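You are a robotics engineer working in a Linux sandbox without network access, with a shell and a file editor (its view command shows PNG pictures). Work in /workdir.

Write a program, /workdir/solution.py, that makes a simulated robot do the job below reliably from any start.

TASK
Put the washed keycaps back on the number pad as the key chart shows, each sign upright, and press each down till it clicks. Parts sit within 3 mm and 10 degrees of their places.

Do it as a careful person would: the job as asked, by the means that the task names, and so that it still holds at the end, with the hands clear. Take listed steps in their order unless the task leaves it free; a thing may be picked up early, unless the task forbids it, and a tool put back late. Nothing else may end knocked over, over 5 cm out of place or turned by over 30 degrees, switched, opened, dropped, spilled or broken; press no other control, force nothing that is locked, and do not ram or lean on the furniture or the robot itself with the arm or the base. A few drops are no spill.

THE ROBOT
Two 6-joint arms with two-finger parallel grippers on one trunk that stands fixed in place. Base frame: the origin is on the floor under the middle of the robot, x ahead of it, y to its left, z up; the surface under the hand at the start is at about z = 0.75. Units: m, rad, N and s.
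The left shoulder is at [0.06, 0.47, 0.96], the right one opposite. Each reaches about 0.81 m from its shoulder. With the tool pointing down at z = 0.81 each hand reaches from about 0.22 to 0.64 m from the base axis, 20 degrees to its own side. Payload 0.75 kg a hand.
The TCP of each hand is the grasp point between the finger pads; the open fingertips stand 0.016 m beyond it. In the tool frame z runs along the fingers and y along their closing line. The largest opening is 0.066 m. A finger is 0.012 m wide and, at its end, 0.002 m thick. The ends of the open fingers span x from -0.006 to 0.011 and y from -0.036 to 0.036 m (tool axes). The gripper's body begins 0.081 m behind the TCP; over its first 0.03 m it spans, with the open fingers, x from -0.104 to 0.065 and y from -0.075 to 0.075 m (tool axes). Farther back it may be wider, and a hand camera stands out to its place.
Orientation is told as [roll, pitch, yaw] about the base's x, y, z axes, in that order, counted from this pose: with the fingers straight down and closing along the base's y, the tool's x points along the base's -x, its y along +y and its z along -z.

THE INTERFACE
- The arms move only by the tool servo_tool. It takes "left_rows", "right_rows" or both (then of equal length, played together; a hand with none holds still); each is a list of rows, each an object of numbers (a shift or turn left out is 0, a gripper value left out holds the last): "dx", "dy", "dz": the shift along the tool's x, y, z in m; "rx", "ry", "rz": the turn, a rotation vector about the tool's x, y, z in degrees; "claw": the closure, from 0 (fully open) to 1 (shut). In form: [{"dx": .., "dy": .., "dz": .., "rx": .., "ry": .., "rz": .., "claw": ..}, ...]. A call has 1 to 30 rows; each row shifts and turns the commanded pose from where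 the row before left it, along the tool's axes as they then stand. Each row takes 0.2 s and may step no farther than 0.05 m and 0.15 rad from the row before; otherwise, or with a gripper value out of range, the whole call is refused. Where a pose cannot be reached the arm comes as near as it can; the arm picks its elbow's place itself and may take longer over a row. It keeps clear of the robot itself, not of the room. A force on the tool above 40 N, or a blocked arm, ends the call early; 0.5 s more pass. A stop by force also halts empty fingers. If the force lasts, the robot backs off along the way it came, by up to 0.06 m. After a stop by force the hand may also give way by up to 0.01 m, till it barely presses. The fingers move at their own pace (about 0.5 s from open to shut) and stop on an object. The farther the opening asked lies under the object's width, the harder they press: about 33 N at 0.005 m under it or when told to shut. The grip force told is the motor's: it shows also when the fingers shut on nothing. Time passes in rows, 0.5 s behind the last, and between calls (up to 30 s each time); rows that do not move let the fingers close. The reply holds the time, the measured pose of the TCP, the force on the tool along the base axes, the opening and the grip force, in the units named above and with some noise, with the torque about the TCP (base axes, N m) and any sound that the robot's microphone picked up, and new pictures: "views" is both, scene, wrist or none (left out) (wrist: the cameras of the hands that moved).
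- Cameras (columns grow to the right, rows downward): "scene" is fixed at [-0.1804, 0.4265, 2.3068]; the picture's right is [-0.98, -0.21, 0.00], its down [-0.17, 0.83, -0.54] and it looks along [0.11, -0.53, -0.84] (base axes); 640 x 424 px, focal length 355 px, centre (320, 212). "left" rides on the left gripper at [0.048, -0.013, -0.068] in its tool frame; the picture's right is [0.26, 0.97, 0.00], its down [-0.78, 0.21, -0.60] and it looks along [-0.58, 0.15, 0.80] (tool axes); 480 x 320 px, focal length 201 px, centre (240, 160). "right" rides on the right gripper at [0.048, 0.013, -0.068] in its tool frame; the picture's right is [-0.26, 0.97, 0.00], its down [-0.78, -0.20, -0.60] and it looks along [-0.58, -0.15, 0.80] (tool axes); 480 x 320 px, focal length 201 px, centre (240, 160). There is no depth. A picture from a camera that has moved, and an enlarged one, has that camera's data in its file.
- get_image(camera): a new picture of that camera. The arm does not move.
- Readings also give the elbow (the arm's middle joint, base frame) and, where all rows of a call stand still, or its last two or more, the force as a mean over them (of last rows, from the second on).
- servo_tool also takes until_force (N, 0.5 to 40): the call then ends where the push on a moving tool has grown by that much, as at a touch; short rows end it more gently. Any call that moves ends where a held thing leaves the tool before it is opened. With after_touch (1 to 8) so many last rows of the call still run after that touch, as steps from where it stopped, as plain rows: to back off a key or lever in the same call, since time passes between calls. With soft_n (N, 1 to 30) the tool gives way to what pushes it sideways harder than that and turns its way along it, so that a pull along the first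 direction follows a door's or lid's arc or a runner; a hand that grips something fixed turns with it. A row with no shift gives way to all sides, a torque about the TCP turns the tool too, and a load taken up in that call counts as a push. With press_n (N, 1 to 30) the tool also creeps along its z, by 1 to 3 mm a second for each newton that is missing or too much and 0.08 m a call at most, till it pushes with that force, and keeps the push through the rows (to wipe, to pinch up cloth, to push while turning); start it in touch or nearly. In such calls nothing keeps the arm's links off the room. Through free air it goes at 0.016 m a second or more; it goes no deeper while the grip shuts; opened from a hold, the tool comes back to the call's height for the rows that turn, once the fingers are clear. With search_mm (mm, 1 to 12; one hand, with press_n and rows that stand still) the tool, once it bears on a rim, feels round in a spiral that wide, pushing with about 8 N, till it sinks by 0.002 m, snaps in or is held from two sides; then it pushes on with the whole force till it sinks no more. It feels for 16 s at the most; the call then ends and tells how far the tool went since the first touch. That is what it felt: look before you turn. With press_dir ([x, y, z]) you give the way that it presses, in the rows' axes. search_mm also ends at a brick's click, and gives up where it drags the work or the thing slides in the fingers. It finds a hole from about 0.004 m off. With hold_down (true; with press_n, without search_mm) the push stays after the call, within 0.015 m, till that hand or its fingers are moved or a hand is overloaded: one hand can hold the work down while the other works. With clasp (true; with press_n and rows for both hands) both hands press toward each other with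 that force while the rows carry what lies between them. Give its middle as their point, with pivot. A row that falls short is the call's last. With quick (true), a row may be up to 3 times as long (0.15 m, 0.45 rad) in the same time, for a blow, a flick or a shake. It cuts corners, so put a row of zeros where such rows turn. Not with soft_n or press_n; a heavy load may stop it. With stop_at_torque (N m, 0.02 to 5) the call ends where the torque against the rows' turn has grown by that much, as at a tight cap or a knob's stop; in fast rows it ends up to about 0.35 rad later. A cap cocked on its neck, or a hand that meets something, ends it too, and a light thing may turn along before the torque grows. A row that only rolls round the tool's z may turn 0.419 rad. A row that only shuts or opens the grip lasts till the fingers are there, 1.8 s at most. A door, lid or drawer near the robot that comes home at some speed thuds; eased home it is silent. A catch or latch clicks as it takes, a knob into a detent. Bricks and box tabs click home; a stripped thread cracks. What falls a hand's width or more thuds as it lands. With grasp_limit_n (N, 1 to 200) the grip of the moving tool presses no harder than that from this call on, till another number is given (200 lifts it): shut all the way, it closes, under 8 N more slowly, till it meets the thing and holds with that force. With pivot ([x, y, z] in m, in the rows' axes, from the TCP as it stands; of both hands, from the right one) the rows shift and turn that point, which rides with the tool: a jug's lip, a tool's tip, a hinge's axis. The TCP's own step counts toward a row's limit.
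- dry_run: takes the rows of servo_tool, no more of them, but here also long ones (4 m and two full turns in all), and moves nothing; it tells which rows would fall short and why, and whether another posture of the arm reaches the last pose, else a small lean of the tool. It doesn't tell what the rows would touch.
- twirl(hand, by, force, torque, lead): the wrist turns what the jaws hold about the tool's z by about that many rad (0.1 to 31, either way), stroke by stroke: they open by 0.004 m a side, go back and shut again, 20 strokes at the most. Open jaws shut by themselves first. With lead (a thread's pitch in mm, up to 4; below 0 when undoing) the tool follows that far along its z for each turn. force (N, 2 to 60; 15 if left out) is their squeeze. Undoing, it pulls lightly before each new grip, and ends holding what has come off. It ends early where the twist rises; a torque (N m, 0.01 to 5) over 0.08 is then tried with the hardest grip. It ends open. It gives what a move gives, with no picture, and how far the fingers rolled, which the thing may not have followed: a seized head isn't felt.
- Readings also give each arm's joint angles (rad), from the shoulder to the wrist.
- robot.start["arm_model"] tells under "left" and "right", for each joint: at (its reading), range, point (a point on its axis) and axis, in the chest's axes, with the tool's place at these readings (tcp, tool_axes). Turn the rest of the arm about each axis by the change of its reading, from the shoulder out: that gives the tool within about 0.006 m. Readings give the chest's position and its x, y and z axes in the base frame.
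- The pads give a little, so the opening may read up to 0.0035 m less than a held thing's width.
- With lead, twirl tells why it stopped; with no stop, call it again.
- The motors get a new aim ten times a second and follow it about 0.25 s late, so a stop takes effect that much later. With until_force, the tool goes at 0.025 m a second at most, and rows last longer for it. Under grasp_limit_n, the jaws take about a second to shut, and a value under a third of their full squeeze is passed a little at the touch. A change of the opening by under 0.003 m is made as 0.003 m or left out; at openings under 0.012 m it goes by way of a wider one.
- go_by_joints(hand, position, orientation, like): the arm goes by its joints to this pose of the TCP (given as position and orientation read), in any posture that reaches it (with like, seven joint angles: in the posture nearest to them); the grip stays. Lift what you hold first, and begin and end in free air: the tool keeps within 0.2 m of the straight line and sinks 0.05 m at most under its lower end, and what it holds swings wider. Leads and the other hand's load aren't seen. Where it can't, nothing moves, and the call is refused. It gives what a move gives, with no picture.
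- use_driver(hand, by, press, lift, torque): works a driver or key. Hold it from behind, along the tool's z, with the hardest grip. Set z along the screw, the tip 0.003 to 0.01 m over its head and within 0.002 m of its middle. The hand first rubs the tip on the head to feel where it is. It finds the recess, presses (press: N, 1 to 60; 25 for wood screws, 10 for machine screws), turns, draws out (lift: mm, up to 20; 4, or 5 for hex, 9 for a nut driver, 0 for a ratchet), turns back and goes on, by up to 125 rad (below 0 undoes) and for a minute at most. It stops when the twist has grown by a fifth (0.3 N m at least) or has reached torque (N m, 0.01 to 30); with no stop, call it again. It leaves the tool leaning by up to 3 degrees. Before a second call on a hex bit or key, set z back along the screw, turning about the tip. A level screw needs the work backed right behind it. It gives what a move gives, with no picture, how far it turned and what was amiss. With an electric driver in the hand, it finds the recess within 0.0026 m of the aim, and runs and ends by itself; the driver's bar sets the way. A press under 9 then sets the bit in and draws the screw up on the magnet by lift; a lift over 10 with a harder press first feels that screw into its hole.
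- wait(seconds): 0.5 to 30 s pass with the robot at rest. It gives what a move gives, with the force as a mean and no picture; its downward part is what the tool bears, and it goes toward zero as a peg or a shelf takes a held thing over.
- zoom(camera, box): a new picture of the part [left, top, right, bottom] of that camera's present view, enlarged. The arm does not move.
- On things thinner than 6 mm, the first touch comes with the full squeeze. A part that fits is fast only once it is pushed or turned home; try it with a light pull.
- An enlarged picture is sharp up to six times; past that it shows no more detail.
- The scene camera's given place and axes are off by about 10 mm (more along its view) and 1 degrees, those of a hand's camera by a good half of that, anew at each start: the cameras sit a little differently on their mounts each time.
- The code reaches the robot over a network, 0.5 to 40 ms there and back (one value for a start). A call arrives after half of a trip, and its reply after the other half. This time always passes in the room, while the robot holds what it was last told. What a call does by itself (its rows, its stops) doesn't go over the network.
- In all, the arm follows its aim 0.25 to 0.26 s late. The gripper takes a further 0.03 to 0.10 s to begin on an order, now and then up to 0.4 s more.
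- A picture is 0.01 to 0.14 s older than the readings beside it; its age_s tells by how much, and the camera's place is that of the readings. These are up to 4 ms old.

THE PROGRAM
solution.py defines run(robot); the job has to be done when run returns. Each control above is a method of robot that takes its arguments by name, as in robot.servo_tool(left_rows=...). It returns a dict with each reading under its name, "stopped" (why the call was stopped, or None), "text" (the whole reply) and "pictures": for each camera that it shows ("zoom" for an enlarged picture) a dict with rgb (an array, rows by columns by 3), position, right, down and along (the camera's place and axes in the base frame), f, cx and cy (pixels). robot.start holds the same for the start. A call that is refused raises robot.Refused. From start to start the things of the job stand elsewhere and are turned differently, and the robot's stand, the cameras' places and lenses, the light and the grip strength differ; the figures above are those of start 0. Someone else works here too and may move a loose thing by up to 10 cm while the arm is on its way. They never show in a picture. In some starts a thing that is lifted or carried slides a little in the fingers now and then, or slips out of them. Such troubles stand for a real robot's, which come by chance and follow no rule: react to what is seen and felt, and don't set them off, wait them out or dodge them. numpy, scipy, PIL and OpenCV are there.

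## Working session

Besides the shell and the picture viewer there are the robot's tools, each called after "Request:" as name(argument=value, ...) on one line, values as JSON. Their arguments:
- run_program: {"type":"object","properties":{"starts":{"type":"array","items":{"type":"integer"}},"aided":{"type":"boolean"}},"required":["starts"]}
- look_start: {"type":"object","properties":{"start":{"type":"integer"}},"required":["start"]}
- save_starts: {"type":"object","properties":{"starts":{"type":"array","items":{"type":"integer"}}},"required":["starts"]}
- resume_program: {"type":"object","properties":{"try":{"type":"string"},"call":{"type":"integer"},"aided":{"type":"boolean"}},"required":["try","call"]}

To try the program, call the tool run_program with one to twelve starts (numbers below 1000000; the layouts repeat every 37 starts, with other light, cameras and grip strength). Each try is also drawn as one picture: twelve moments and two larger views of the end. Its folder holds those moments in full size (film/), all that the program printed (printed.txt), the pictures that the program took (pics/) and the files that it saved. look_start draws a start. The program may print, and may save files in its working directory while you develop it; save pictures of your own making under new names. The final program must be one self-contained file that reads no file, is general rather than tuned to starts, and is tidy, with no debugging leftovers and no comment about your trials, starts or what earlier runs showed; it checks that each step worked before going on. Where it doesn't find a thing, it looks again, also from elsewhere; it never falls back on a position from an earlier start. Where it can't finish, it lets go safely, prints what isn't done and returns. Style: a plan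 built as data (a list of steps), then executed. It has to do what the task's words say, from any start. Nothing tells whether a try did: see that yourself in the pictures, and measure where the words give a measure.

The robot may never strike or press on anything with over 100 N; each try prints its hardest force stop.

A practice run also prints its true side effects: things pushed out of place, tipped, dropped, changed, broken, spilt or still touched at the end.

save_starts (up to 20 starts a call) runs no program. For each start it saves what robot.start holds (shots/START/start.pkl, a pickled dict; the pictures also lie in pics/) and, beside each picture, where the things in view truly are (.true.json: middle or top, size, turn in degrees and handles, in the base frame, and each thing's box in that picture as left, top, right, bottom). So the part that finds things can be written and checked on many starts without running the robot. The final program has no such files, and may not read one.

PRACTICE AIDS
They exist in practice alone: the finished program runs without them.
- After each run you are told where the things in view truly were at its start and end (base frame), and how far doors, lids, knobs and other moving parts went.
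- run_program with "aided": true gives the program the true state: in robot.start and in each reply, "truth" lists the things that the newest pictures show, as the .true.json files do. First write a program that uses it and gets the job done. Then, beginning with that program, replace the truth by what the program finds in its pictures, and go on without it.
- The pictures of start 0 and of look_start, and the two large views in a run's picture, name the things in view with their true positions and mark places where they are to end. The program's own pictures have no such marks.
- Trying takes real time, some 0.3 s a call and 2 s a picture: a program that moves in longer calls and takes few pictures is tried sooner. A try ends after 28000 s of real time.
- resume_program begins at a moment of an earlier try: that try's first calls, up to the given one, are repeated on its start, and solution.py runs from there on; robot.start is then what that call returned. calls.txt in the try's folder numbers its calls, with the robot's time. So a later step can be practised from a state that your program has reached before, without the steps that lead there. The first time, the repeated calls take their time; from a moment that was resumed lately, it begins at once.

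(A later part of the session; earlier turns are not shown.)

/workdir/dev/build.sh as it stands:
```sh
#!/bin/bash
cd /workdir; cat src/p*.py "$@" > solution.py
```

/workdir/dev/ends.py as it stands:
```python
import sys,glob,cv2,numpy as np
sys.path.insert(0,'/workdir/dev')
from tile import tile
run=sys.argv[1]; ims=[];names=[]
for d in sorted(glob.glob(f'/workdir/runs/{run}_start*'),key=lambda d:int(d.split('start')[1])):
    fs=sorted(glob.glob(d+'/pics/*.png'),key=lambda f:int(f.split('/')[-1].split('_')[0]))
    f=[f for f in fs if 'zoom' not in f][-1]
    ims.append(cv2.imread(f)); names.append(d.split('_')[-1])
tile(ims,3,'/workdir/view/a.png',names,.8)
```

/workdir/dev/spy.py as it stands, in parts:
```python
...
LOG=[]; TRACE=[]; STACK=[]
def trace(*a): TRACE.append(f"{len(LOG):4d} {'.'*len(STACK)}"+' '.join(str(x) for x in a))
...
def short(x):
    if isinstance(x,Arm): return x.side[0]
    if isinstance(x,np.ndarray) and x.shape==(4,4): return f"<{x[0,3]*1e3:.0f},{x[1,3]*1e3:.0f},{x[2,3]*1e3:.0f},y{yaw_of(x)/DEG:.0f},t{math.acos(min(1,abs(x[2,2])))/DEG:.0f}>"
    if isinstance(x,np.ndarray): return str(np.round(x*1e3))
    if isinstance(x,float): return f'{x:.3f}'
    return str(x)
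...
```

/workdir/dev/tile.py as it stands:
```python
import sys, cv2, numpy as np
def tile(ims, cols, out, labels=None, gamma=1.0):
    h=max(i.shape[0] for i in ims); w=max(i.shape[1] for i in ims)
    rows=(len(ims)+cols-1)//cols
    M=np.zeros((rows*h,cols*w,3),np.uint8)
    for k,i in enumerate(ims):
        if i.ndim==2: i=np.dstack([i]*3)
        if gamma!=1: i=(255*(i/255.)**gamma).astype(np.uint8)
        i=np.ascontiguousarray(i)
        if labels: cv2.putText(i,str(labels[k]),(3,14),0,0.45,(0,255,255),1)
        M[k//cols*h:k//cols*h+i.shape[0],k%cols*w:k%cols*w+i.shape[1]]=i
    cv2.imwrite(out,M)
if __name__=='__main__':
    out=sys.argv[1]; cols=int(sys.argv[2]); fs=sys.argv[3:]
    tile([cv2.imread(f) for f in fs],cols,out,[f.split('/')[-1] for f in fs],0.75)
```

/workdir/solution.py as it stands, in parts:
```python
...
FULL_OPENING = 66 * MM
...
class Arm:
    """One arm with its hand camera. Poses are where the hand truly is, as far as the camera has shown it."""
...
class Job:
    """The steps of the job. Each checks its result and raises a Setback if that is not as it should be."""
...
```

View /workdir/view/a.png

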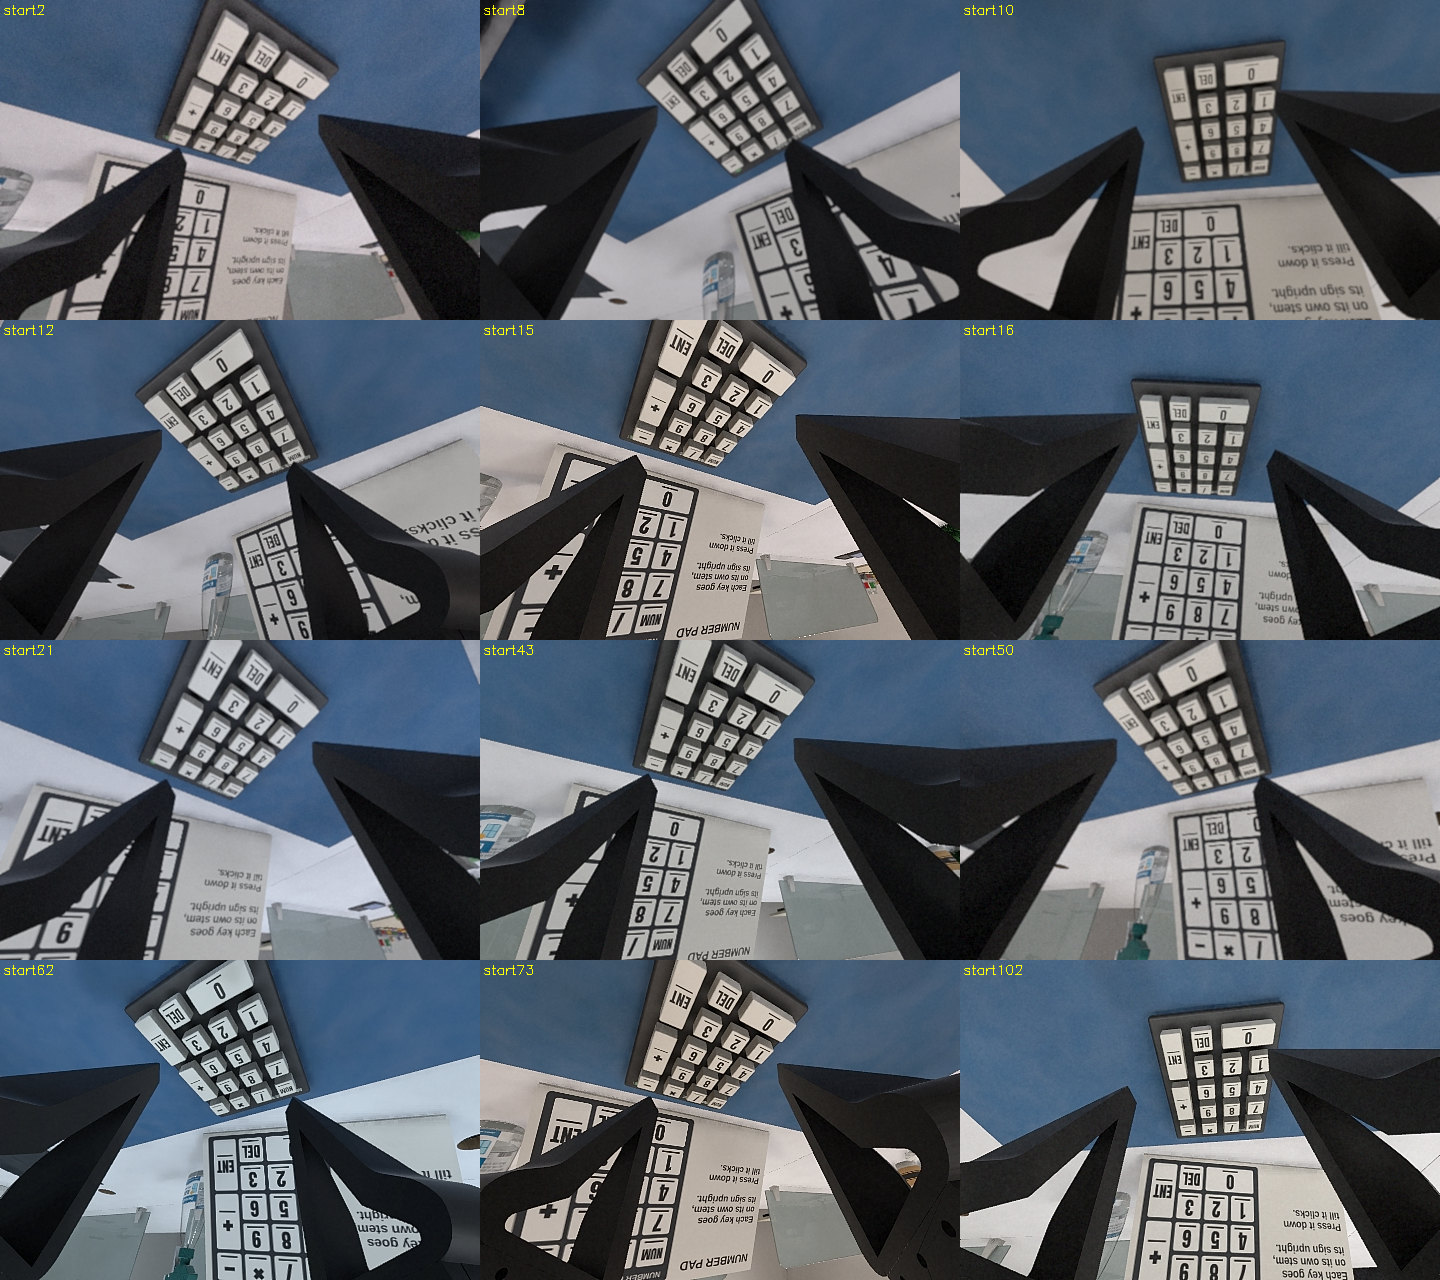

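View /workdir/runs/017_start73/film.png

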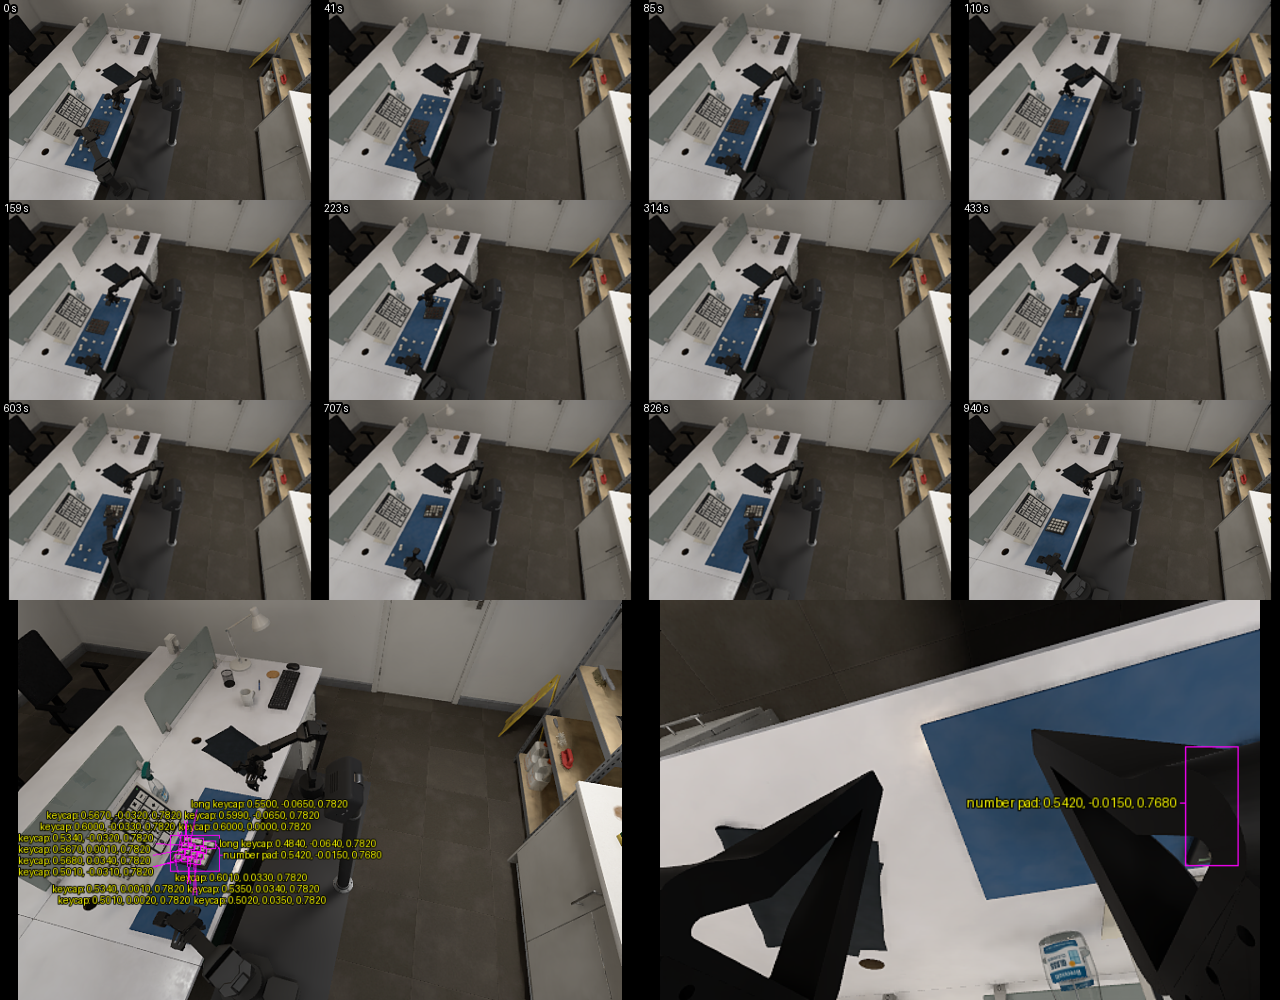

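```bash
cd /workdir && cat dev/sl.py; python3 dev/sl.py 017 | cut -c1-220 | head -60; for s in 12 15 62 8; do echo == $s; grep -B12 -- '-> False' runs/017_start$s/trace.txt | cut -c1-170; done
```

```text
from lib import *
import re
for run in sys.argv[1:]:
  for d in sorted(glob.glob(f'/workdir/runs/{run}_start*')):
    s=d.split('start')[-1]; out=[]; new=False; n=0
    for l in open(d+'/trace.txt'):
        m=re.search(r'pick \S (\S+) <(\S+?),(\S+?),\S+?,y(\S+),t(\d+)>',l)
        if m: q=float(m.group(4)); t=float(m.group(5))
        m=re.search(r'(desc|held) \[(.*?)\] (\S+)',l)
        if not m: continue
        v=np.array([float(x) for x in m.group(2).split()])
        if m.group(1)=='desc': D=v; new=True
        else:
            g=grip_on(round(q/90) if t else 0,t*DEG)
            if new:
                n+=1; r=max(abs(v[0]),abs(v[1]))-abs(D[0]); 
                if r>2.6 or abs(v[2]-D[2])>4.5 or np.abs(v[3:]).max()>5: out.append(f"{l.split()[0]}:{v.tolist()}d{D[[0,2]].tolist()}t{t:.0f}")
            elif np.abs(v[:3]).max()>1.2 or np.abs(v[3:]).max()>4: out.append(f"{l.split()[0]}:2nd{v.tolist()}")
            new=False
    print(run,s,n,' '.join(out).replace(', ',',')[:420])
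017 10 27 
017 102 28 623:[-0.8,-0.3,2.5,-0.3,22.2,-0.4]d[2.1,0.2]t25
017 12 27 582:2nd[-1.2,-0.3,2.0,0.1,-2.4,0.1] 584:2nd[1.2,0.3,-2.1,-0.1,2.5,-0.1]
017 15 28 707:2nd[-0.1,0.2,-1.9,-1.3,-0.1,-0.3]
017 16 28 
017 2 28 
017 21 28 
017 43 30 567:[5.6,-0.3,3.0,-0.5,-0.7,-3.0]d[-2.8,1.1]t0
017 50 31 
017 62 32 343:[0.2,-0.8,0.8,6.1,0.4,0.4]d[0.4,0.4]t25
017 73 31 
017 8 26 
== 12
 553 .held [-0.3 -0.1  2.3 -0.8 -0.5  1.2] 0.0213
 553 .put r <273,-11,772,y0,t0>
 559 seat 6
 560 .pick l 6 <0,0,8,y0,t0>
 566 ..desc [-1.6  0.3  0.5 -0.  -0.3 -0.1] 0.53
 568 .thread l 8
 570 ..pad [-1.1  2.1 -0.4  0.8 -0.7 -0.4] [ 2.2 -0.9 39.7 -0.8  0.8  0.5]
 571 ..held [-1.4  0.1  1.  -1.9  1.7 -0.6] 0.0213
 573 ..held [-0.2 -0.1  0.4  0.9 -0.4  0.5] 0.0213
 574 ..pad [ 0.1 -0.   0.4  0.1 -0.3 -0.1] [-0.4 -0.6 19.6  0.9  0.1  0.6]
 576 ..pad [-0.1 -0.1  0.1  0.   0.  -0. ] [-0.7  2.1 11.5  0.5 -0.2 -0.1]
 578 ..pad [-0.   0.  -0.1 -0.   0.1 -0. ] [ 3.9  4.7  6.8  1.  -1.  -0.1]
 578 .-> False load 8.0
== 15
 225 .-> True load 7.5
 227 ..HEARD snap None
 230 seat 6
 230 .pick r 6 <0,0,8,y0,t0>
 236 ..desc [ 1.2  3.7  0.8 -0.7  0.6  0.2] 0.422
 238 .thread r 8
 240 ..pad [ 0.2  1.4 -0.9  0.6  0.8 -0.3] [-1.  -2.3 42.  -0.3 -0.6  0.4]
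 241 ..held [-0.1  0.8  2.8 -0.6 -1.5 -1.3] 0.0211
 243 ..held [-0.  -0.1  0.2  0.1  1.4  1.1] 0.0211
 244 ..pad [ 0.1 -0.3 -0.1  0.2 -0.   0.1] [ 0.1  1.5 20.1  0.   1.5  1. ]
 246 ..pad [-0.3 -0.2  0.4 -0.3 -0.2  0. ] [-0.1  1.5  9.   0.6  0.5  0.3]
 248 ..pad [ 0.1  0.1 -0.1  0.5  0.4  0.2] [-2.9  3.   5.   0.4  0.4  0.2]
 248 .-> False load 7.0
== 62
 558 .held [ 1.8 -0.1  1.6 -0.6 -0.7  1.3] 0.0211
 558 .put r <366,47,772,y-120,t0>
 564 seat 1
 565 .pick l 1 <0,0,8,y0,t0>
 571 ..desc [-1.4  0.1 -0.6 -0.1 -0.1  0.2] 0.531
 573 .thread l 9
 575 ..pad [-3.1  3.2  0.2  0.2 -0.8 -0. ] [ 5.1 -4.3 40.8 -0.4  0.8 -0.1]
 576 ..held [-0.  -1.7 -0.  -0.6 -1.  -0.6] 0.0207
 578 ..held [-0.   0.  -0.1 -0.1  0.1  0. ] 0.0207
 579 ..pad [-0.7  0.1  0.6  0.2 -0.7 -0.1] [ 0.7  1.  20.9 -0.3  0.8  0.2]
 581 ..pad [-0.  -0.1 -0.1 -0.4  0.8  0.1] [ 0.4 -0.2  9.3  0.2 -0.9  0.1]
 583 ..pad [-0.2  0.5 -0.4  0.   0.2  0.1] [ 2.1  2.6  3.8  0.3 -0.6 -0. ]
 583 .-> False load 9.9
== 8
 167 ..pad [-0.   0.1  0.2  0.   0.  -0. ] [ 0.2  0.  -0.5 -0.2  0.1  0. ]
 167 .-> True load 8.8
 170 seat 9
 170 .pick l 9 <0,0,8,y0,t0>
 175 ..desc [ 1.5  0.8 -0.1 -0.   0.3 -0.1] 0.338
 177 .thread l 5
 179 ..pad [ 3.9 -2.6 -1.4 -0.1  0.2  0.2] [-4.   2.5 40.3 -0.  -0.2 -0.1]
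 180 ..held [ 1.7  0.   0.8 -0.7  0.4 -0.2] 0.0211
 182 ..held [-0.2 -0.   0.3  0.6 -0.   0.2] 0.0211
 183 ..pad [ 0.  -0.5  0.5  0.2  0.2 -0. ] [-0.7  0.3 17.9  0.6 -0.1  0.3]
 185 ..pad [-0.  -0.2  0.1 -0.1 -0.  -0. ] [ 0.5  1.9 10.4  0.7 -0.2 -0.3]
 187 ..pad [ 0.3  0.4  0.1  0.1  0.  -0. ] [ 2.5  2.7  4.9  0.7 -0.7 -0.1]
 187 .-> False load 6.6
```

```bash
cd /workdir && cat > dev/drop.py <<'EOF'


import random
_rng=random.Random()
DROPS={'n':0,'at':None,'phase':None}
_pick=Job.pick
def _pick2(self,arm,sign,grip):
    DROPS['n']+=1
    if DROPS['at'] is None:
        _rng.seed(int(arm.robot.start['pictures']['scene']['rgb'].sum()))
        DROPS['at']={n:_rng.choice(['rise','carry','carry','over']) for n in _rng.sample(range(2,28),DROP_COUNT)}
    DROPS['phase']=DROPS['at'].get(DROPS['n'])
    return _pick(self,arm,sign,grip)
Job.pick=_pick2
_servo=Arm.servo
def _servo2(self,rows):
    ph=DROPS['phase']
    if self.holds and ph and len(rows)>=3 and STACK:
        top=STACK[-1]
        k=None
        if ph=='rise' and top=='pick': k=_rng.randrange(1,len(rows)-1)
        if ph=='carry' and top in('shift','thread'): k=_rng.randrange(0,len(rows)-1)
        if ph=='over' and top in('shift','thread'): k=len(rows)-1
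        if k is not None:
            DROPS['phase']=None
            rows=[dict(r) for r in rows]+[{},{},{}]
            rows[k]['claw']=float(max(0,1-(self.opening+0.007)/FULL_OPENING)); rows[k+2]['claw']=1.0
            rows+=[{},{}]
            trace('DROP',self.holds,ph,k,len(rows)-5,short(self.pose)); builtins.print(len(LOG),'DROP',self.holds,ph,top)
            rows=rows[:30] if len(rows)>30 and not any(rows[30:]) else rows
    return _servo(self,rows)
Arm.servo=_servo2
DROP_COUNT=5
EOF
dev/build.sh dev/spy.py dev/drop.py && python3 -c "import ast;ast.parse(open('solution.py').read())"
```

```text
(no output)
```

Request:
run_program(starts=[22,23,26,27,29,32])

```text
start 22: the simulator could not run this start; take another

start 23: the program ran to its end; ended at 998 s after 840 calls; force stops 0; side effects: none; picture: runs/018_start23/film.png
truly, at the start (base frame, m): number pad middle [0.435, -0.061, 0.768], turned -89.0 degrees; keycap middle [0.307, 0.174, 0.764], turned -91.0 degrees; keycap middle [0.501, -0.294, 0.764], turned -69.0 degrees; keycap middle [0.287, 0.251, 0.764], turned 13.0 degrees; keycap middle [0.484, 0.264, 0.764], turned -84.0 degrees; keycap middle [0.396, 0.094, 0.764], turned -88.0 degrees; keycap middle [0.413, -0.211, 0.764], turned -84.0 degrees; keycap middle [0.312, 0.066, 0.764], turned -139.0 degrees; long keycap middle [0.493, 0.092, 0.764], turned -106.0 degrees; keycap middle [0.395, 0.264, 0.764], turned -81.0 degrees; keycap middle [0.398, 0.177, 0.764], turned -109.0 degrees; keycap middle [0.408, -0.385, 0.764], turned -98.0 degrees; keycap middle [0.386, -0.299, 0.764], turned 134.0 degrees; long keycap middle [0.489, 0.172, 0.764], turned -70.0 degrees; blue parts board middle [0.395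, -0.061, 0.753], turned -89.0 degrees; key chart middle [0.71, 0.001, 0.883], turned -84.0 degrees
truly, at the end (base frame, m): number pad middle [0.443, -0.066, 0.768], turned -91.0 degrees; keycap middle [0.5, -0.116, 0.782], turned -90.0 degrees; keycap middle [0.479, 0.002, 0.778], turned -119.0 degrees; keycap middle [0.468, -0.083, 0.782], turned -91.0 degrees; long keycap middle [0.451, -0.115, 0.782], turned -91.0 degrees; keycap middle [0.436, -0.016, 0.782], turned -91.0 degrees; keycap middle [0.435, -0.049, 0.782], turned -92.0 degrees; keycap middle [0.445, -0.069, 0.782], turned -96.0 degrees; keycap middle [0.403, -0.016, 0.782], turned -91.0 degrees; keycap middle [0.402, -0.049, 0.782], turned -91.0 degrees; keycap middle [0.402, -0.082, 0.782], turned -91.0 degrees; long keycap middle [0.386, -0.125, 0.783], turned -100.0 degrees; long keycap middle [0.37, -0.032, 0.782], turned -91.0 degrees; keycap middle [0.369, -0.081, 0.782], turned -91.0 degrees; blue parts board middle [0.395, -0.061, 0.753], turned -89.0 degrees
108 DROP ENT over thread
110 seat/thread/see_held Setback: cap ENT has slipped out of the hand.
126 seat/pick Setback: cap 1 is not where it was.
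158 DROP 1 over thread
Setback: the rows must be a list of 1 to 30 entries.
159 let_go Setback: the right arm did not get through (out of reach).
201 shift Setback: cap ENT cannot be reached.
216 DROP 6 over thread
218 seat/thread/see_held Setback: cap 6 has slipped out of the hand.
253 shift Setback: cap 6 cannot be reached.
371 DROP 7 over thread
373 seat/thread/see_held Setback: cap 7 has slipped out of the hand.
381 shift Setback: cap 7 cannot be reached.
417 DROP NUM carry thread
419 seat/thread/see_held Setback: cap NUM has slipped out of the hand.
710 shift Setback: cap ENT cannot be reached.
717 shift Setback: cap ENT cannot be reached.
724 shift Setback: cap ENT cannot be reached.
757 shift Setback: cap 6 cannot be reached.
767 shift Setback: cap 6 cannot be reached.
772 shift Setback: cap 6 cannot be reached.
777 shift Setback: cap 7 cannot be reached.
782 shift Setback: cap 7 cannot be reached.
786 shift Setback: cap 7 cannot be reached.
Not done: cap 7 is not on its stem; cap 6 is not on its stem; cap ENT is not on its stem.
calls 839 clock 1230

start 26: the program ran to its end; ended at 9389 s after 4057 calls; force stops 0; side effects: none; picture: runs/018_start26/film.png
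truly, at the start (base frame, m): number pad middle [0.495, -0.01, 0.768], turned -90.0 degrees; keycap middle [0.372, 0.228, 0.764], turned -92.0 degrees; keycap middle [0.556, -0.245, 0.764], turned -70.0 degrees; keycap middle [0.332, 0.318, 0.764], turned -63.0 degrees; keycap middle [0.551, 0.313, 0.764], turned -86.0 degrees; keycap middle [0.462, 0.154, 0.764], turned 112.0 degrees; keycap middle [0.496, -0.179, 0.764], turned -80.0 degrees; keycap middle [0.375, 0.14, 0.764], turned -100.0 degrees; long keycap middle [0.556, 0.142, 0.764], turned -108.0 degrees; keycap middle [0.461, 0.316, 0.764], turned -82.0 degrees; keycap middle [0.463, 0.228, 0.764], turned -110.0 degrees; keycap middle [0.312, -0.357, 0.764], turned -113.0 degrees; keycap middle [0.558, -0.332, 0.764], turned -106.0 degrees; keycap middle [0.465, -0.246, 0.764], turned -75.0 degrees; long keycap middle [0.29, -0.227, 0.764], turned -175.0 degrees; long keycap middle [0.554, 0.221, 0.764], turned -71.0 degrees
truly, at the end (base frame, m): number pad middle [0.497, -0.013, 0.768], turned -90.0 degrees; keycap middle [0.555, 0.036, 0.782], turned -90.0 degrees; keycap middle [0.387, -0.096, 0.764], turned -111.0 degrees; keycap middle [0.555, -0.03, 0.782], turned -90.0 degrees; keycap middle [0.556, -0.063, 0.782], turned -89.0 degrees; keycap middle [0.522, 0.036, 0.782], turned -90.0 degrees; keycap middle [0.522, 0.003, 0.782], turned -89.0 degrees; keycap middle [0.522, -0.03, 0.782], turned -90.0 degrees; long keycap middle [0.506, -0.063, 0.782], turned -90.0 degrees; keycap middle [0.489, 0.036, 0.782], turned -90.0 degrees; keycap middle [0.489, 0.003, 0.782], turned -90.0 degrees; keycap middle [0.489, -0.03, 0.782], turned -90.0 degrees; keycap middle [0.452, 0.023, 0.782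], turned 0.0 degrees; keycap middle [0.456, 0.003, 0.782], turned -90.0 degrees; keycap middle [0.456, -0.03, 0.782], turned -91.0 degrees; long keycap middle [0.44, -0.063, 0.782], turned -90.0 degrees
truly, parts that move: spray trigger turns from 0 (shut) to 19 (open) degrees: -0 at the start, -0 to -0 on the way, -0 at the end; spray nozzle turns from 0 (shut) to 90 (open) degrees: 0 at the start, 0 to 0 on the way, 0 at the end
496 DROP 1 rise pick
499 seat/thread/see_held Setback: cap 1 has slipped out of the hand.
515 DROP / over shift
516 shift/see_held Setback: cap / has slipped out of the hand.
528 DROP / carry thread
530 seat/thread/see_held Setback: cap / has slipped out of the hand.
563 DROP 1 over thread
565 seat/thread/see_held Setback: cap 1 has slipped out of the hand.
583 DROP 6 carry shift
584 shift/see_held Setback: cap 6 has slipped out of the hand.
Setback: cap / is not in sight.
Setback: cap / is not in sight.
2556 survey/scan Setback: the left arm did not get through (out of reach).
Setback: cap 1 is not in sight.
Setback: cap 1 is not in sight.
4011 survey/scan Setback: the left arm did not get through (out of reach).
Not done: cap / is not on its stem; cap 1 is not on its stem.
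calls 4057 clock 23027

start 27: the program ran to its end; ended at 1152 s after 942 calls; force stops 0; side effects: none; picture: runs/018_start27/film.png
truly, at the start (base frame, m): number pad middle [0.495, -0.01, 0.768], turned -90.0 degrees; keycap middle [0.38, 0.243, 0.764], turned -135.0 degrees; keycap middle [0.556, -0.245, 0.764], turned -70.0 degrees; keycap middle [0.377, 0.306, 0.764], turned -70.0 degrees; keycap middle [0.551, 0.313, 0.764], turned -86.0 degrees; keycap middle [0.473, 0.146, 0.764], turned -160.0 degrees; keycap middle [0.47, -0.16, 0.764], turned -85.0 degrees; keycap middle [0.375, 0.14, 0.764], turned -100.0 degrees; long keycap middle [0.556, 0.142, 0.764], turned -108.0 degrees; keycap middle [0.461, 0.316, 0.764], turned -82.0 degrees; keycap middle [0.488, 0.235, 0.764], turned 171.0 degrees; keycap middle [0.345, -0.335, 0.764], turned -139.0 degrees; keycap middle [0.558, -0.332, 0.764], turned -106.0 degrees; keycap middle [0.465, -0.246, 0.764], turned -75.0 degrees; long keycap middle [0.303, -0.228, 0.764], turned -127.0 degrees; long keycap middle [0.554, 0.221, 0.764], turned -71.0 degrees
truly, at the end (base frame, m): number pad middle [0.499, -0.011, 0.768], turned -89.0 degrees; keycap middle [0.525, -0.027, 0.782], turned -89.0 degrees; long keycap middle [0.415, -0.29, 0.764], turned -119.0 degrees; keycap middle [0.49, 0.039, 0.782], turned -89.0 degrees; keycap middle [0.491, 0.006, 0.782], turned -88.0 degrees; keycap middle [0.492, -0.027, 0.782], turned -89.0 degrees; keycap middle [0.457, 0.038, 0.782], turned -89.0 degrees; keycap middle [0.458, 0.005, 0.782], turned -89.0 degrees; keycap middle [0.459, -0.028, 0.782], turned -89.0 degrees; long keycap middle [0.474, -0.052, 0.78], turned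 -91.0 degrees; long keycap middle [0.425, 0.021, 0.782], turned -89.0 degrees; keycap middle [0.426, -0.029, 0.782], turned -89.0 degrees; blue parts board middle [0.455, -0.01, 0.753], turned -90.0 degrees
74 DROP ENT carry shift
75 clear_way/shift/see_held Setback: cap ENT has slipped out of the hand.
171 DROP ENT carry thread
173 seat/thread/see_held Setback: cap ENT has slipped out of the hand.
189 DROP 8 carry thread
191 seat/thread/see_held Setback: cap 8 has slipped out of the hand.
209 DROP ENT over thread
211 seat/thread/see_held Setback: cap ENT has slipped out of the hand.
242 shift Setback: cap 8 cannot be reached.
467 DROP + carry shift
468 shift/see_held Setback: cap + has slipped out of the hand.
665 shift Setback: cap ENT cannot be reached.
675 shift Setback: cap ENT cannot be reached.
685 shift Setback: cap ENT cannot be reached.
696 shift Setback: cap 8 cannot be reached.
704 shift Setback: cap 8 cannot be reached.
711 shift Setback: cap 8 cannot be reached.
770 seat/thread Setback: cap + sits askew in the hand.
815 seat/thread Setback: cap + sits askew in the hand.
855 seat/thread Setback: cap + sits askew in the hand.
894 seat/thread Setback: cap + sits askew in the hand.
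Not done: cap 8 is not on its stem; cap + is not on its stem; cap ENT is not on its stem.
calls 942 clock 1499

start 29: the program ran to its end; ended at 1202 s after 797 calls; force stops 0; side effects: none; picture: runs/018_start29/film.png
truly, at the start (base frame, m): number pad middle [0.545, 0.04, 0.768], turned -90.0 degrees; keycap middle [0.422, 0.278, 0.764], turned -92.0 degrees; keycap middle [0.606, -0.195, 0.764], turned -70.0 degrees; keycap middle [0.426, 0.356, 0.764], turned -70.0 degrees; keycap middle [0.625, 0.372, 0.764], turned -35.0 degrees; keycap middle [0.509, 0.195, 0.764], turned -89.0 degrees; keycap middle [0.541, -0.092, 0.764], turned 80.0 degrees; keycap middle [0.425, 0.19, 0.764], turned -100.0 degrees; long keycap middle [0.606, 0.192, 0.764], turned -108.0 degrees; keycap middle [0.511, 0.366, 0.764], turned -82.0 degrees; keycap middle [0.513, 0.279, 0.764], turned -110.0 degrees; keycap middle [0.511, -0.284, 0.764], turned -99.0 degrees; keycap middle [0.366, -0.284, 0.764], turned -77.0 degrees; keycap middle [0.625, -0.264, 0.764], turned -9.0 degrees; keycap middle [0.515, -0.195, 0.764], turned -75.0 degrees; long keycap middle [0.368, -0.155, 0.764], turned -76.0 degrees
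truly, at the end (base frame, m): number pad middle [0.552, 0.045, 0.768], turned -88.0 degrees; keycap middle [0.608, 0.096, 0.782], turned -89.0 degrees; keycap middle [0.609, 0.063, 0.782], turned -89.0 degrees; keycap middle [0.61, 0.03, 0.782], turned -88.0 degrees; keycap middle [0.611, -0.003, 0.782], turned -88.0 degrees; keycap middle [0.575, 0.095, 0.782], turned -88.0 degrees; keycap middle [0.576, 0.062, 0.782], turned -88.0 degrees; keycap middle [0.577, 0.029, 0.782], turned -88.0 degrees; long keycap middle [0.561, -0.004, 0.782], turned -88.0 degrees; keycap middle [0.542, 0.094, 0.782], turned -88.0 degrees; keycap middle [0.543, 0.061, 0.782], turned -88.0 degrees; keycap middle [0.544, 0.028, 0.782], turned -88.0 degrees; keycap middle [0.509, 0.093, 0.782], turned -88.0 degrees; keycap middle [0.51, 0.06, 0.782], turned -88.0 degrees; keycap middle [0.511, 0.027, 0.782], turned -88.0 degrees; long keycap middle [0.495, -0.006, 0.782], turned -89.0 degrees
168 DROP x rise pick
171 seat/thread/see_held Setback: cap x has slipped out of the hand.
235 DROP 7 rise pick
238 seat/thread/see_held Setback: cap 7 has slipped out of the hand.
529 DROP 3 over shift
530 shift/see_held Setback: cap 3 has slipped out of the hand.
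544 DROP 3 carry thread
546 seat/thread/see_held Setback: cap 3 has slipped out of the hand.
568 DROP 1 rise pick
570 shift/see_held Setback: cap 1 has slipped out of the hand.
All caps are on their stems and pressed home.
calls 797 clock 1743

start 32: the program ran to its end; ended at 6548 s after 4565 calls; force stops 0; side effects: none; picture: runs/018_start32/film.png
truly, at the start (base frame, m): number pad middle [0.45, 0.089, 0.768], turned -90.0 degrees; keycap middle [0.345, 0.347, 0.764], turned 60.0 degrees; keycap middle [0.511, -0.146, 0.764], turned -70.0 degrees; keycap middle [0.331, 0.405, 0.764], turned -70.0 degrees; keycap middle [0.573, 0.386, 0.764], turned -96.0 degrees; keycap middle [0.414, 0.244, 0.764], turned -89.0 degrees; keycap middle [0.449, -0.04, 0.764], turned -141.0 degrees; keycap middle [0.33, 0.238, 0.764], turned -100.0 degrees; long keycap middle [0.511, 0.24, 0.764], turned -107.0 degrees; keycap middle [0.416, 0.414, 0.764], turned -82.0 degrees; keycap middle [0.407, 0.303, 0.764], turned -79.0 degrees; keycap middle [0.272, -0.281, 0.764], turned -3.0 degrees; keycap middle [0.525, -0.228, 0.764], turned -89.0 degrees; keycap middle [0.421, -0.147, 0.764], turned -75.0 degrees; long keycap middle [0.258, -0.154, 0.764], turned -49.0 degrees; long keycap middle [0.508, 0.32, 0.764], turned -71.0 degrees
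truly, at the end (base frame, m): number pad middle [0.444, 0.08, 0.768], turned -91.0 degrees; keycap middle [0.407, 0.225, 0.767], turned 88.0 degrees; keycap middle [0.503, 0.096, 0.782], turned -90.0 degrees; keycap middle [0.502, 0.063, 0.782], turned -91.0 degrees; keycap middle [0.502, 0.03, 0.782], turned -90.0 degrees; keycap middle [0.47, 0.129, 0.782], turned -90.0 degrees; keycap middle [0.47, 0.096, 0.782], turned -90.0 degrees; keycap middle [0.469, 0.063, 0.782], turned -91.0 degrees; long keycap middle [0.452, 0.03, 0.782], turned -91.0 degrees; keycap middle [0.35, 0.26, 0.764], turned 101.0 degrees; keycap middle [0.437, 0.096, 0.782], turned -90.0 degrees; keycap middle [0.436, 0.063, 0.782], turned -91.0 degrees; keycap middle [0.274, -0.001, 0.764], turned -29.0 degrees; keycap middle [0.404, 0.097, 0.782], turned -90.0 degrees; keycap middle [0.403, 0.064, 0.782], turned -90.0 degrees; long keycap middle [0.386, 0.031, 0.782], turned -91.0 degrees
truly, parts that move: spray trigger turns from 0 (shut) to 19 (open) degrees: -0 at the start, -0 to -0 on the way, -0 at the end; spray nozzle turns from 0 (shut) to 90 (open) degrees: 0 at the start, 0 to 0 on the way, 0 at the end
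104 DROP NUM carry thread
106 seat/thread/see_held Setback: cap NUM has slipped out of the hand.
140 DROP 4 over thread
142 seat/thread/see_held Setback: cap 4 has slipped out of the hand.
385 DROP 3 over shift
386 shift/see_held Setback: cap 3 has slipped out of the hand.
434 seat/pick Setback: cap / is not where it was.
505 DROP 1 carry thread
507 seat/thread/see_held Setback: cap 1 has slipped out of the hand.
529 shift/put Setback: the place for cap 6 is not free.
543 shift Setback: cap 1 cannot be reached.
579 DROP 2 rise pick
581 shift/see_held Setback: cap 2 has slipped out of the hand.
592 shift Setback: cap 1 cannot be reached.
598 shift Setback: cap 1 cannot be reached.
604 shift Setback: cap 1 cannot be reached.
1239 shift/pick Setback: cap NUM is not where it was.
Setback: cap 4 is not in sight.
1875 seat/pick Setback: cap NUM is not where it was.
2472 shift/pick Setback: cap NUM is not where it was.
3054 seat/pick Setback: cap NUM is not where it was.
3321 survey/scan Setback: the right arm did not get through (out of reach).
Setback: cap 4 is not in sight.
Setback: cap 4 is not in sight.
Not done: cap NUM is not on its stem; cap 4 is not on its stem; cap 1 is not on its stem.
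calls 4565 clock 10591
```

```bash
cd /workdir; dev/build.sh dev/spy.py; python3 dev/sl.py 015 016 | cut -c1-330; for s in 26 32 27 23; do echo == $s; grep -E "DROP" runs/018_start$s/trace.txt | cut -c1-120; done
```

```text
015 14 29 366:[1.9,-1.0,-0.6,7.7,-1.0,-0.3]d[-1.3,-1.6]t0 489:2nd[0.3,0.9,1.8,0.9,-0.6,-0.1]
015 17 27 
015 18 28 125:[-1.7,-0.5,-0.7,2.6,12.2,-0.1]d[1.8,-1.1]t0 164:2nd[1.9,-0.6,-2.9,-1.8,3.5,-1.4] 356:2nd[0.0,-0.0,-1.3,0.2,0.6,0.0]
015 19 28 
015 20 30 478:[-2.0,-0.0,6.8,1.4,-1.4,0.3]d[-1.8,1.1]t0 622:[-0.9,-0.5,1.1,6.6,0.8,0.7]d[-0.9,-0.4]t0
015 24 29 
015 28 32 339:2nd[-0.7,0.3,-1.3,0.1,-1.4,-1.1] 634:[-1.7,-0.3,1.8,0.3,21.9,-0.2]d[0.7,1.0]t25
015 30 34 84:[-0.7,-1.0,0.3,16.4,-4.0,-0.2]d[-1.5,0.0]t0
015 35 32 535:[-0.7,0.2,-0.5,9.8,-4.8,-0.4]d[-0.3,-0.5]t18
015 4 32 
015 5 31 154:[1.3,-0.4,-1.7,-2.5,14.6,0.0]d[0.0,-1.9]t0
015 9 30 109:[-0.6,0.1,-0.7,-0.5,-20.5,-0.9]d[-0.5,-1.3]t0 454:2nd[0.2,1.5,2.1,1.0,-0.4,-0.1]
016 13 32 523:[-0.4,-2.0,-0.9,-0.6,-5.5,-0.2]d[-1.7,-0.8]t0
016 25 32 
016 3 29 636:[0.8,-1.3,1.0,-0.8,5.1,0.1]d[-0.9,-0.0]t0
016 36 32 
016 41 28 198:2nd[1.3,-0.5,-2.1,0.6,2.6,0.6] 374:[1.3,-0.5,-3.1,5.2,-1.5,-0.3]d[-1.9,-1.5]t0
016 42 31 225:2nd[-0.2,-0.7,-1.3,3.5,1.9,-0.9]
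016 54 29 695:[8.1,0.7,-2.3,-1.8,-1.5,4.8]d[-1.6,-2.2]t0
016 6 30 
016 65 27 236:[-0.2,1.9,5.3,0.3,-0.4,0.6]d[1.1,0.4]t0
016 67 28 93:[-0.8,-0.4,0.9,15.4,-5.2,-0.1]d[-0.9,0.4]t0 235:[-0.2,7.3,4.5,-2.1,-3.6,-2.0]d[3.2,3.0]t0 305:[-1.4,-0.8,0.2,5.5,-0.7,-0.3]d[1.2,-0.7]t0
016 7 31 249:[0.6,-0.2,0.1,-1.1,6.7,0.1]d[-0.5,-1.0]t0 397:[-0.6,-2.8,0.9,-1.2,-6.0,0.7]d[-2.6,0.1]t0
016 72 31 240:2nd[-0.1,0.3,-3.5,-0.4,-0.5,-0.1] 454:[-0.8,-1.1,-0.8,8.9,-5.1,-0.3]d[-0.8,-0.5]t18
== 26
 496 ..DROP 1 rise 5 7 <317,2,776,y145,t0>
 515 .DROP / over 13 14 <554,-243,835,y23,t10>
 528 ..DROP / carry 2 9 <318,-7,837,y-146,t0>
 563 ..DROP 1 over 7 8 <320,7,837,y163,t1>
 583 .DROP 6 carry 10 14 <457,-327,836,y158,t1>
== 32
 104 ..DROP NUM carry 19 22 <350,353,839,y95,t1>
 140 ..DROP 4 over 10 11 <423,418,837,y176,t1>
 385 .DROP 3 over 9 10 <434,-148,839,y-72,t0>
 505 ..DROP 1 carry 1 13 <291,-3,836,y160,t0>
 579 ..DROP 2 rise 5 7 <535,-231,777,y95,t11>
== 27
  74 ..DROP ENT carry 10 15 <303,-231,839,y178,t0>
 171 ..DROP ENT carry 0 5 <366,-272,838,y62,t1>
 189 ..DROP 8 carry 6 10 <402,-369,837,y-105,t1>
 209 ..DROP ENT over 4 5 <373,-269,839,y-70,t0>
 467 .DROP + carry 1 12 <558,142,838,y-18,t18>
== 23
 108 ..DROP ENT over 22 23 <300,-59,838,y151,t0>
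 158 ..DROP 1 over 29 30 <397,-417,835,y125,t2>
 216 ..DROP 6 over 8 9 <415,-395,836,y51,t1>
 371 ..DROP 7 over 8 9 <291,4,837,y43,t0>
 417 ..DROP NUM carry 4 10 <291,4,838,y53,t0>
```

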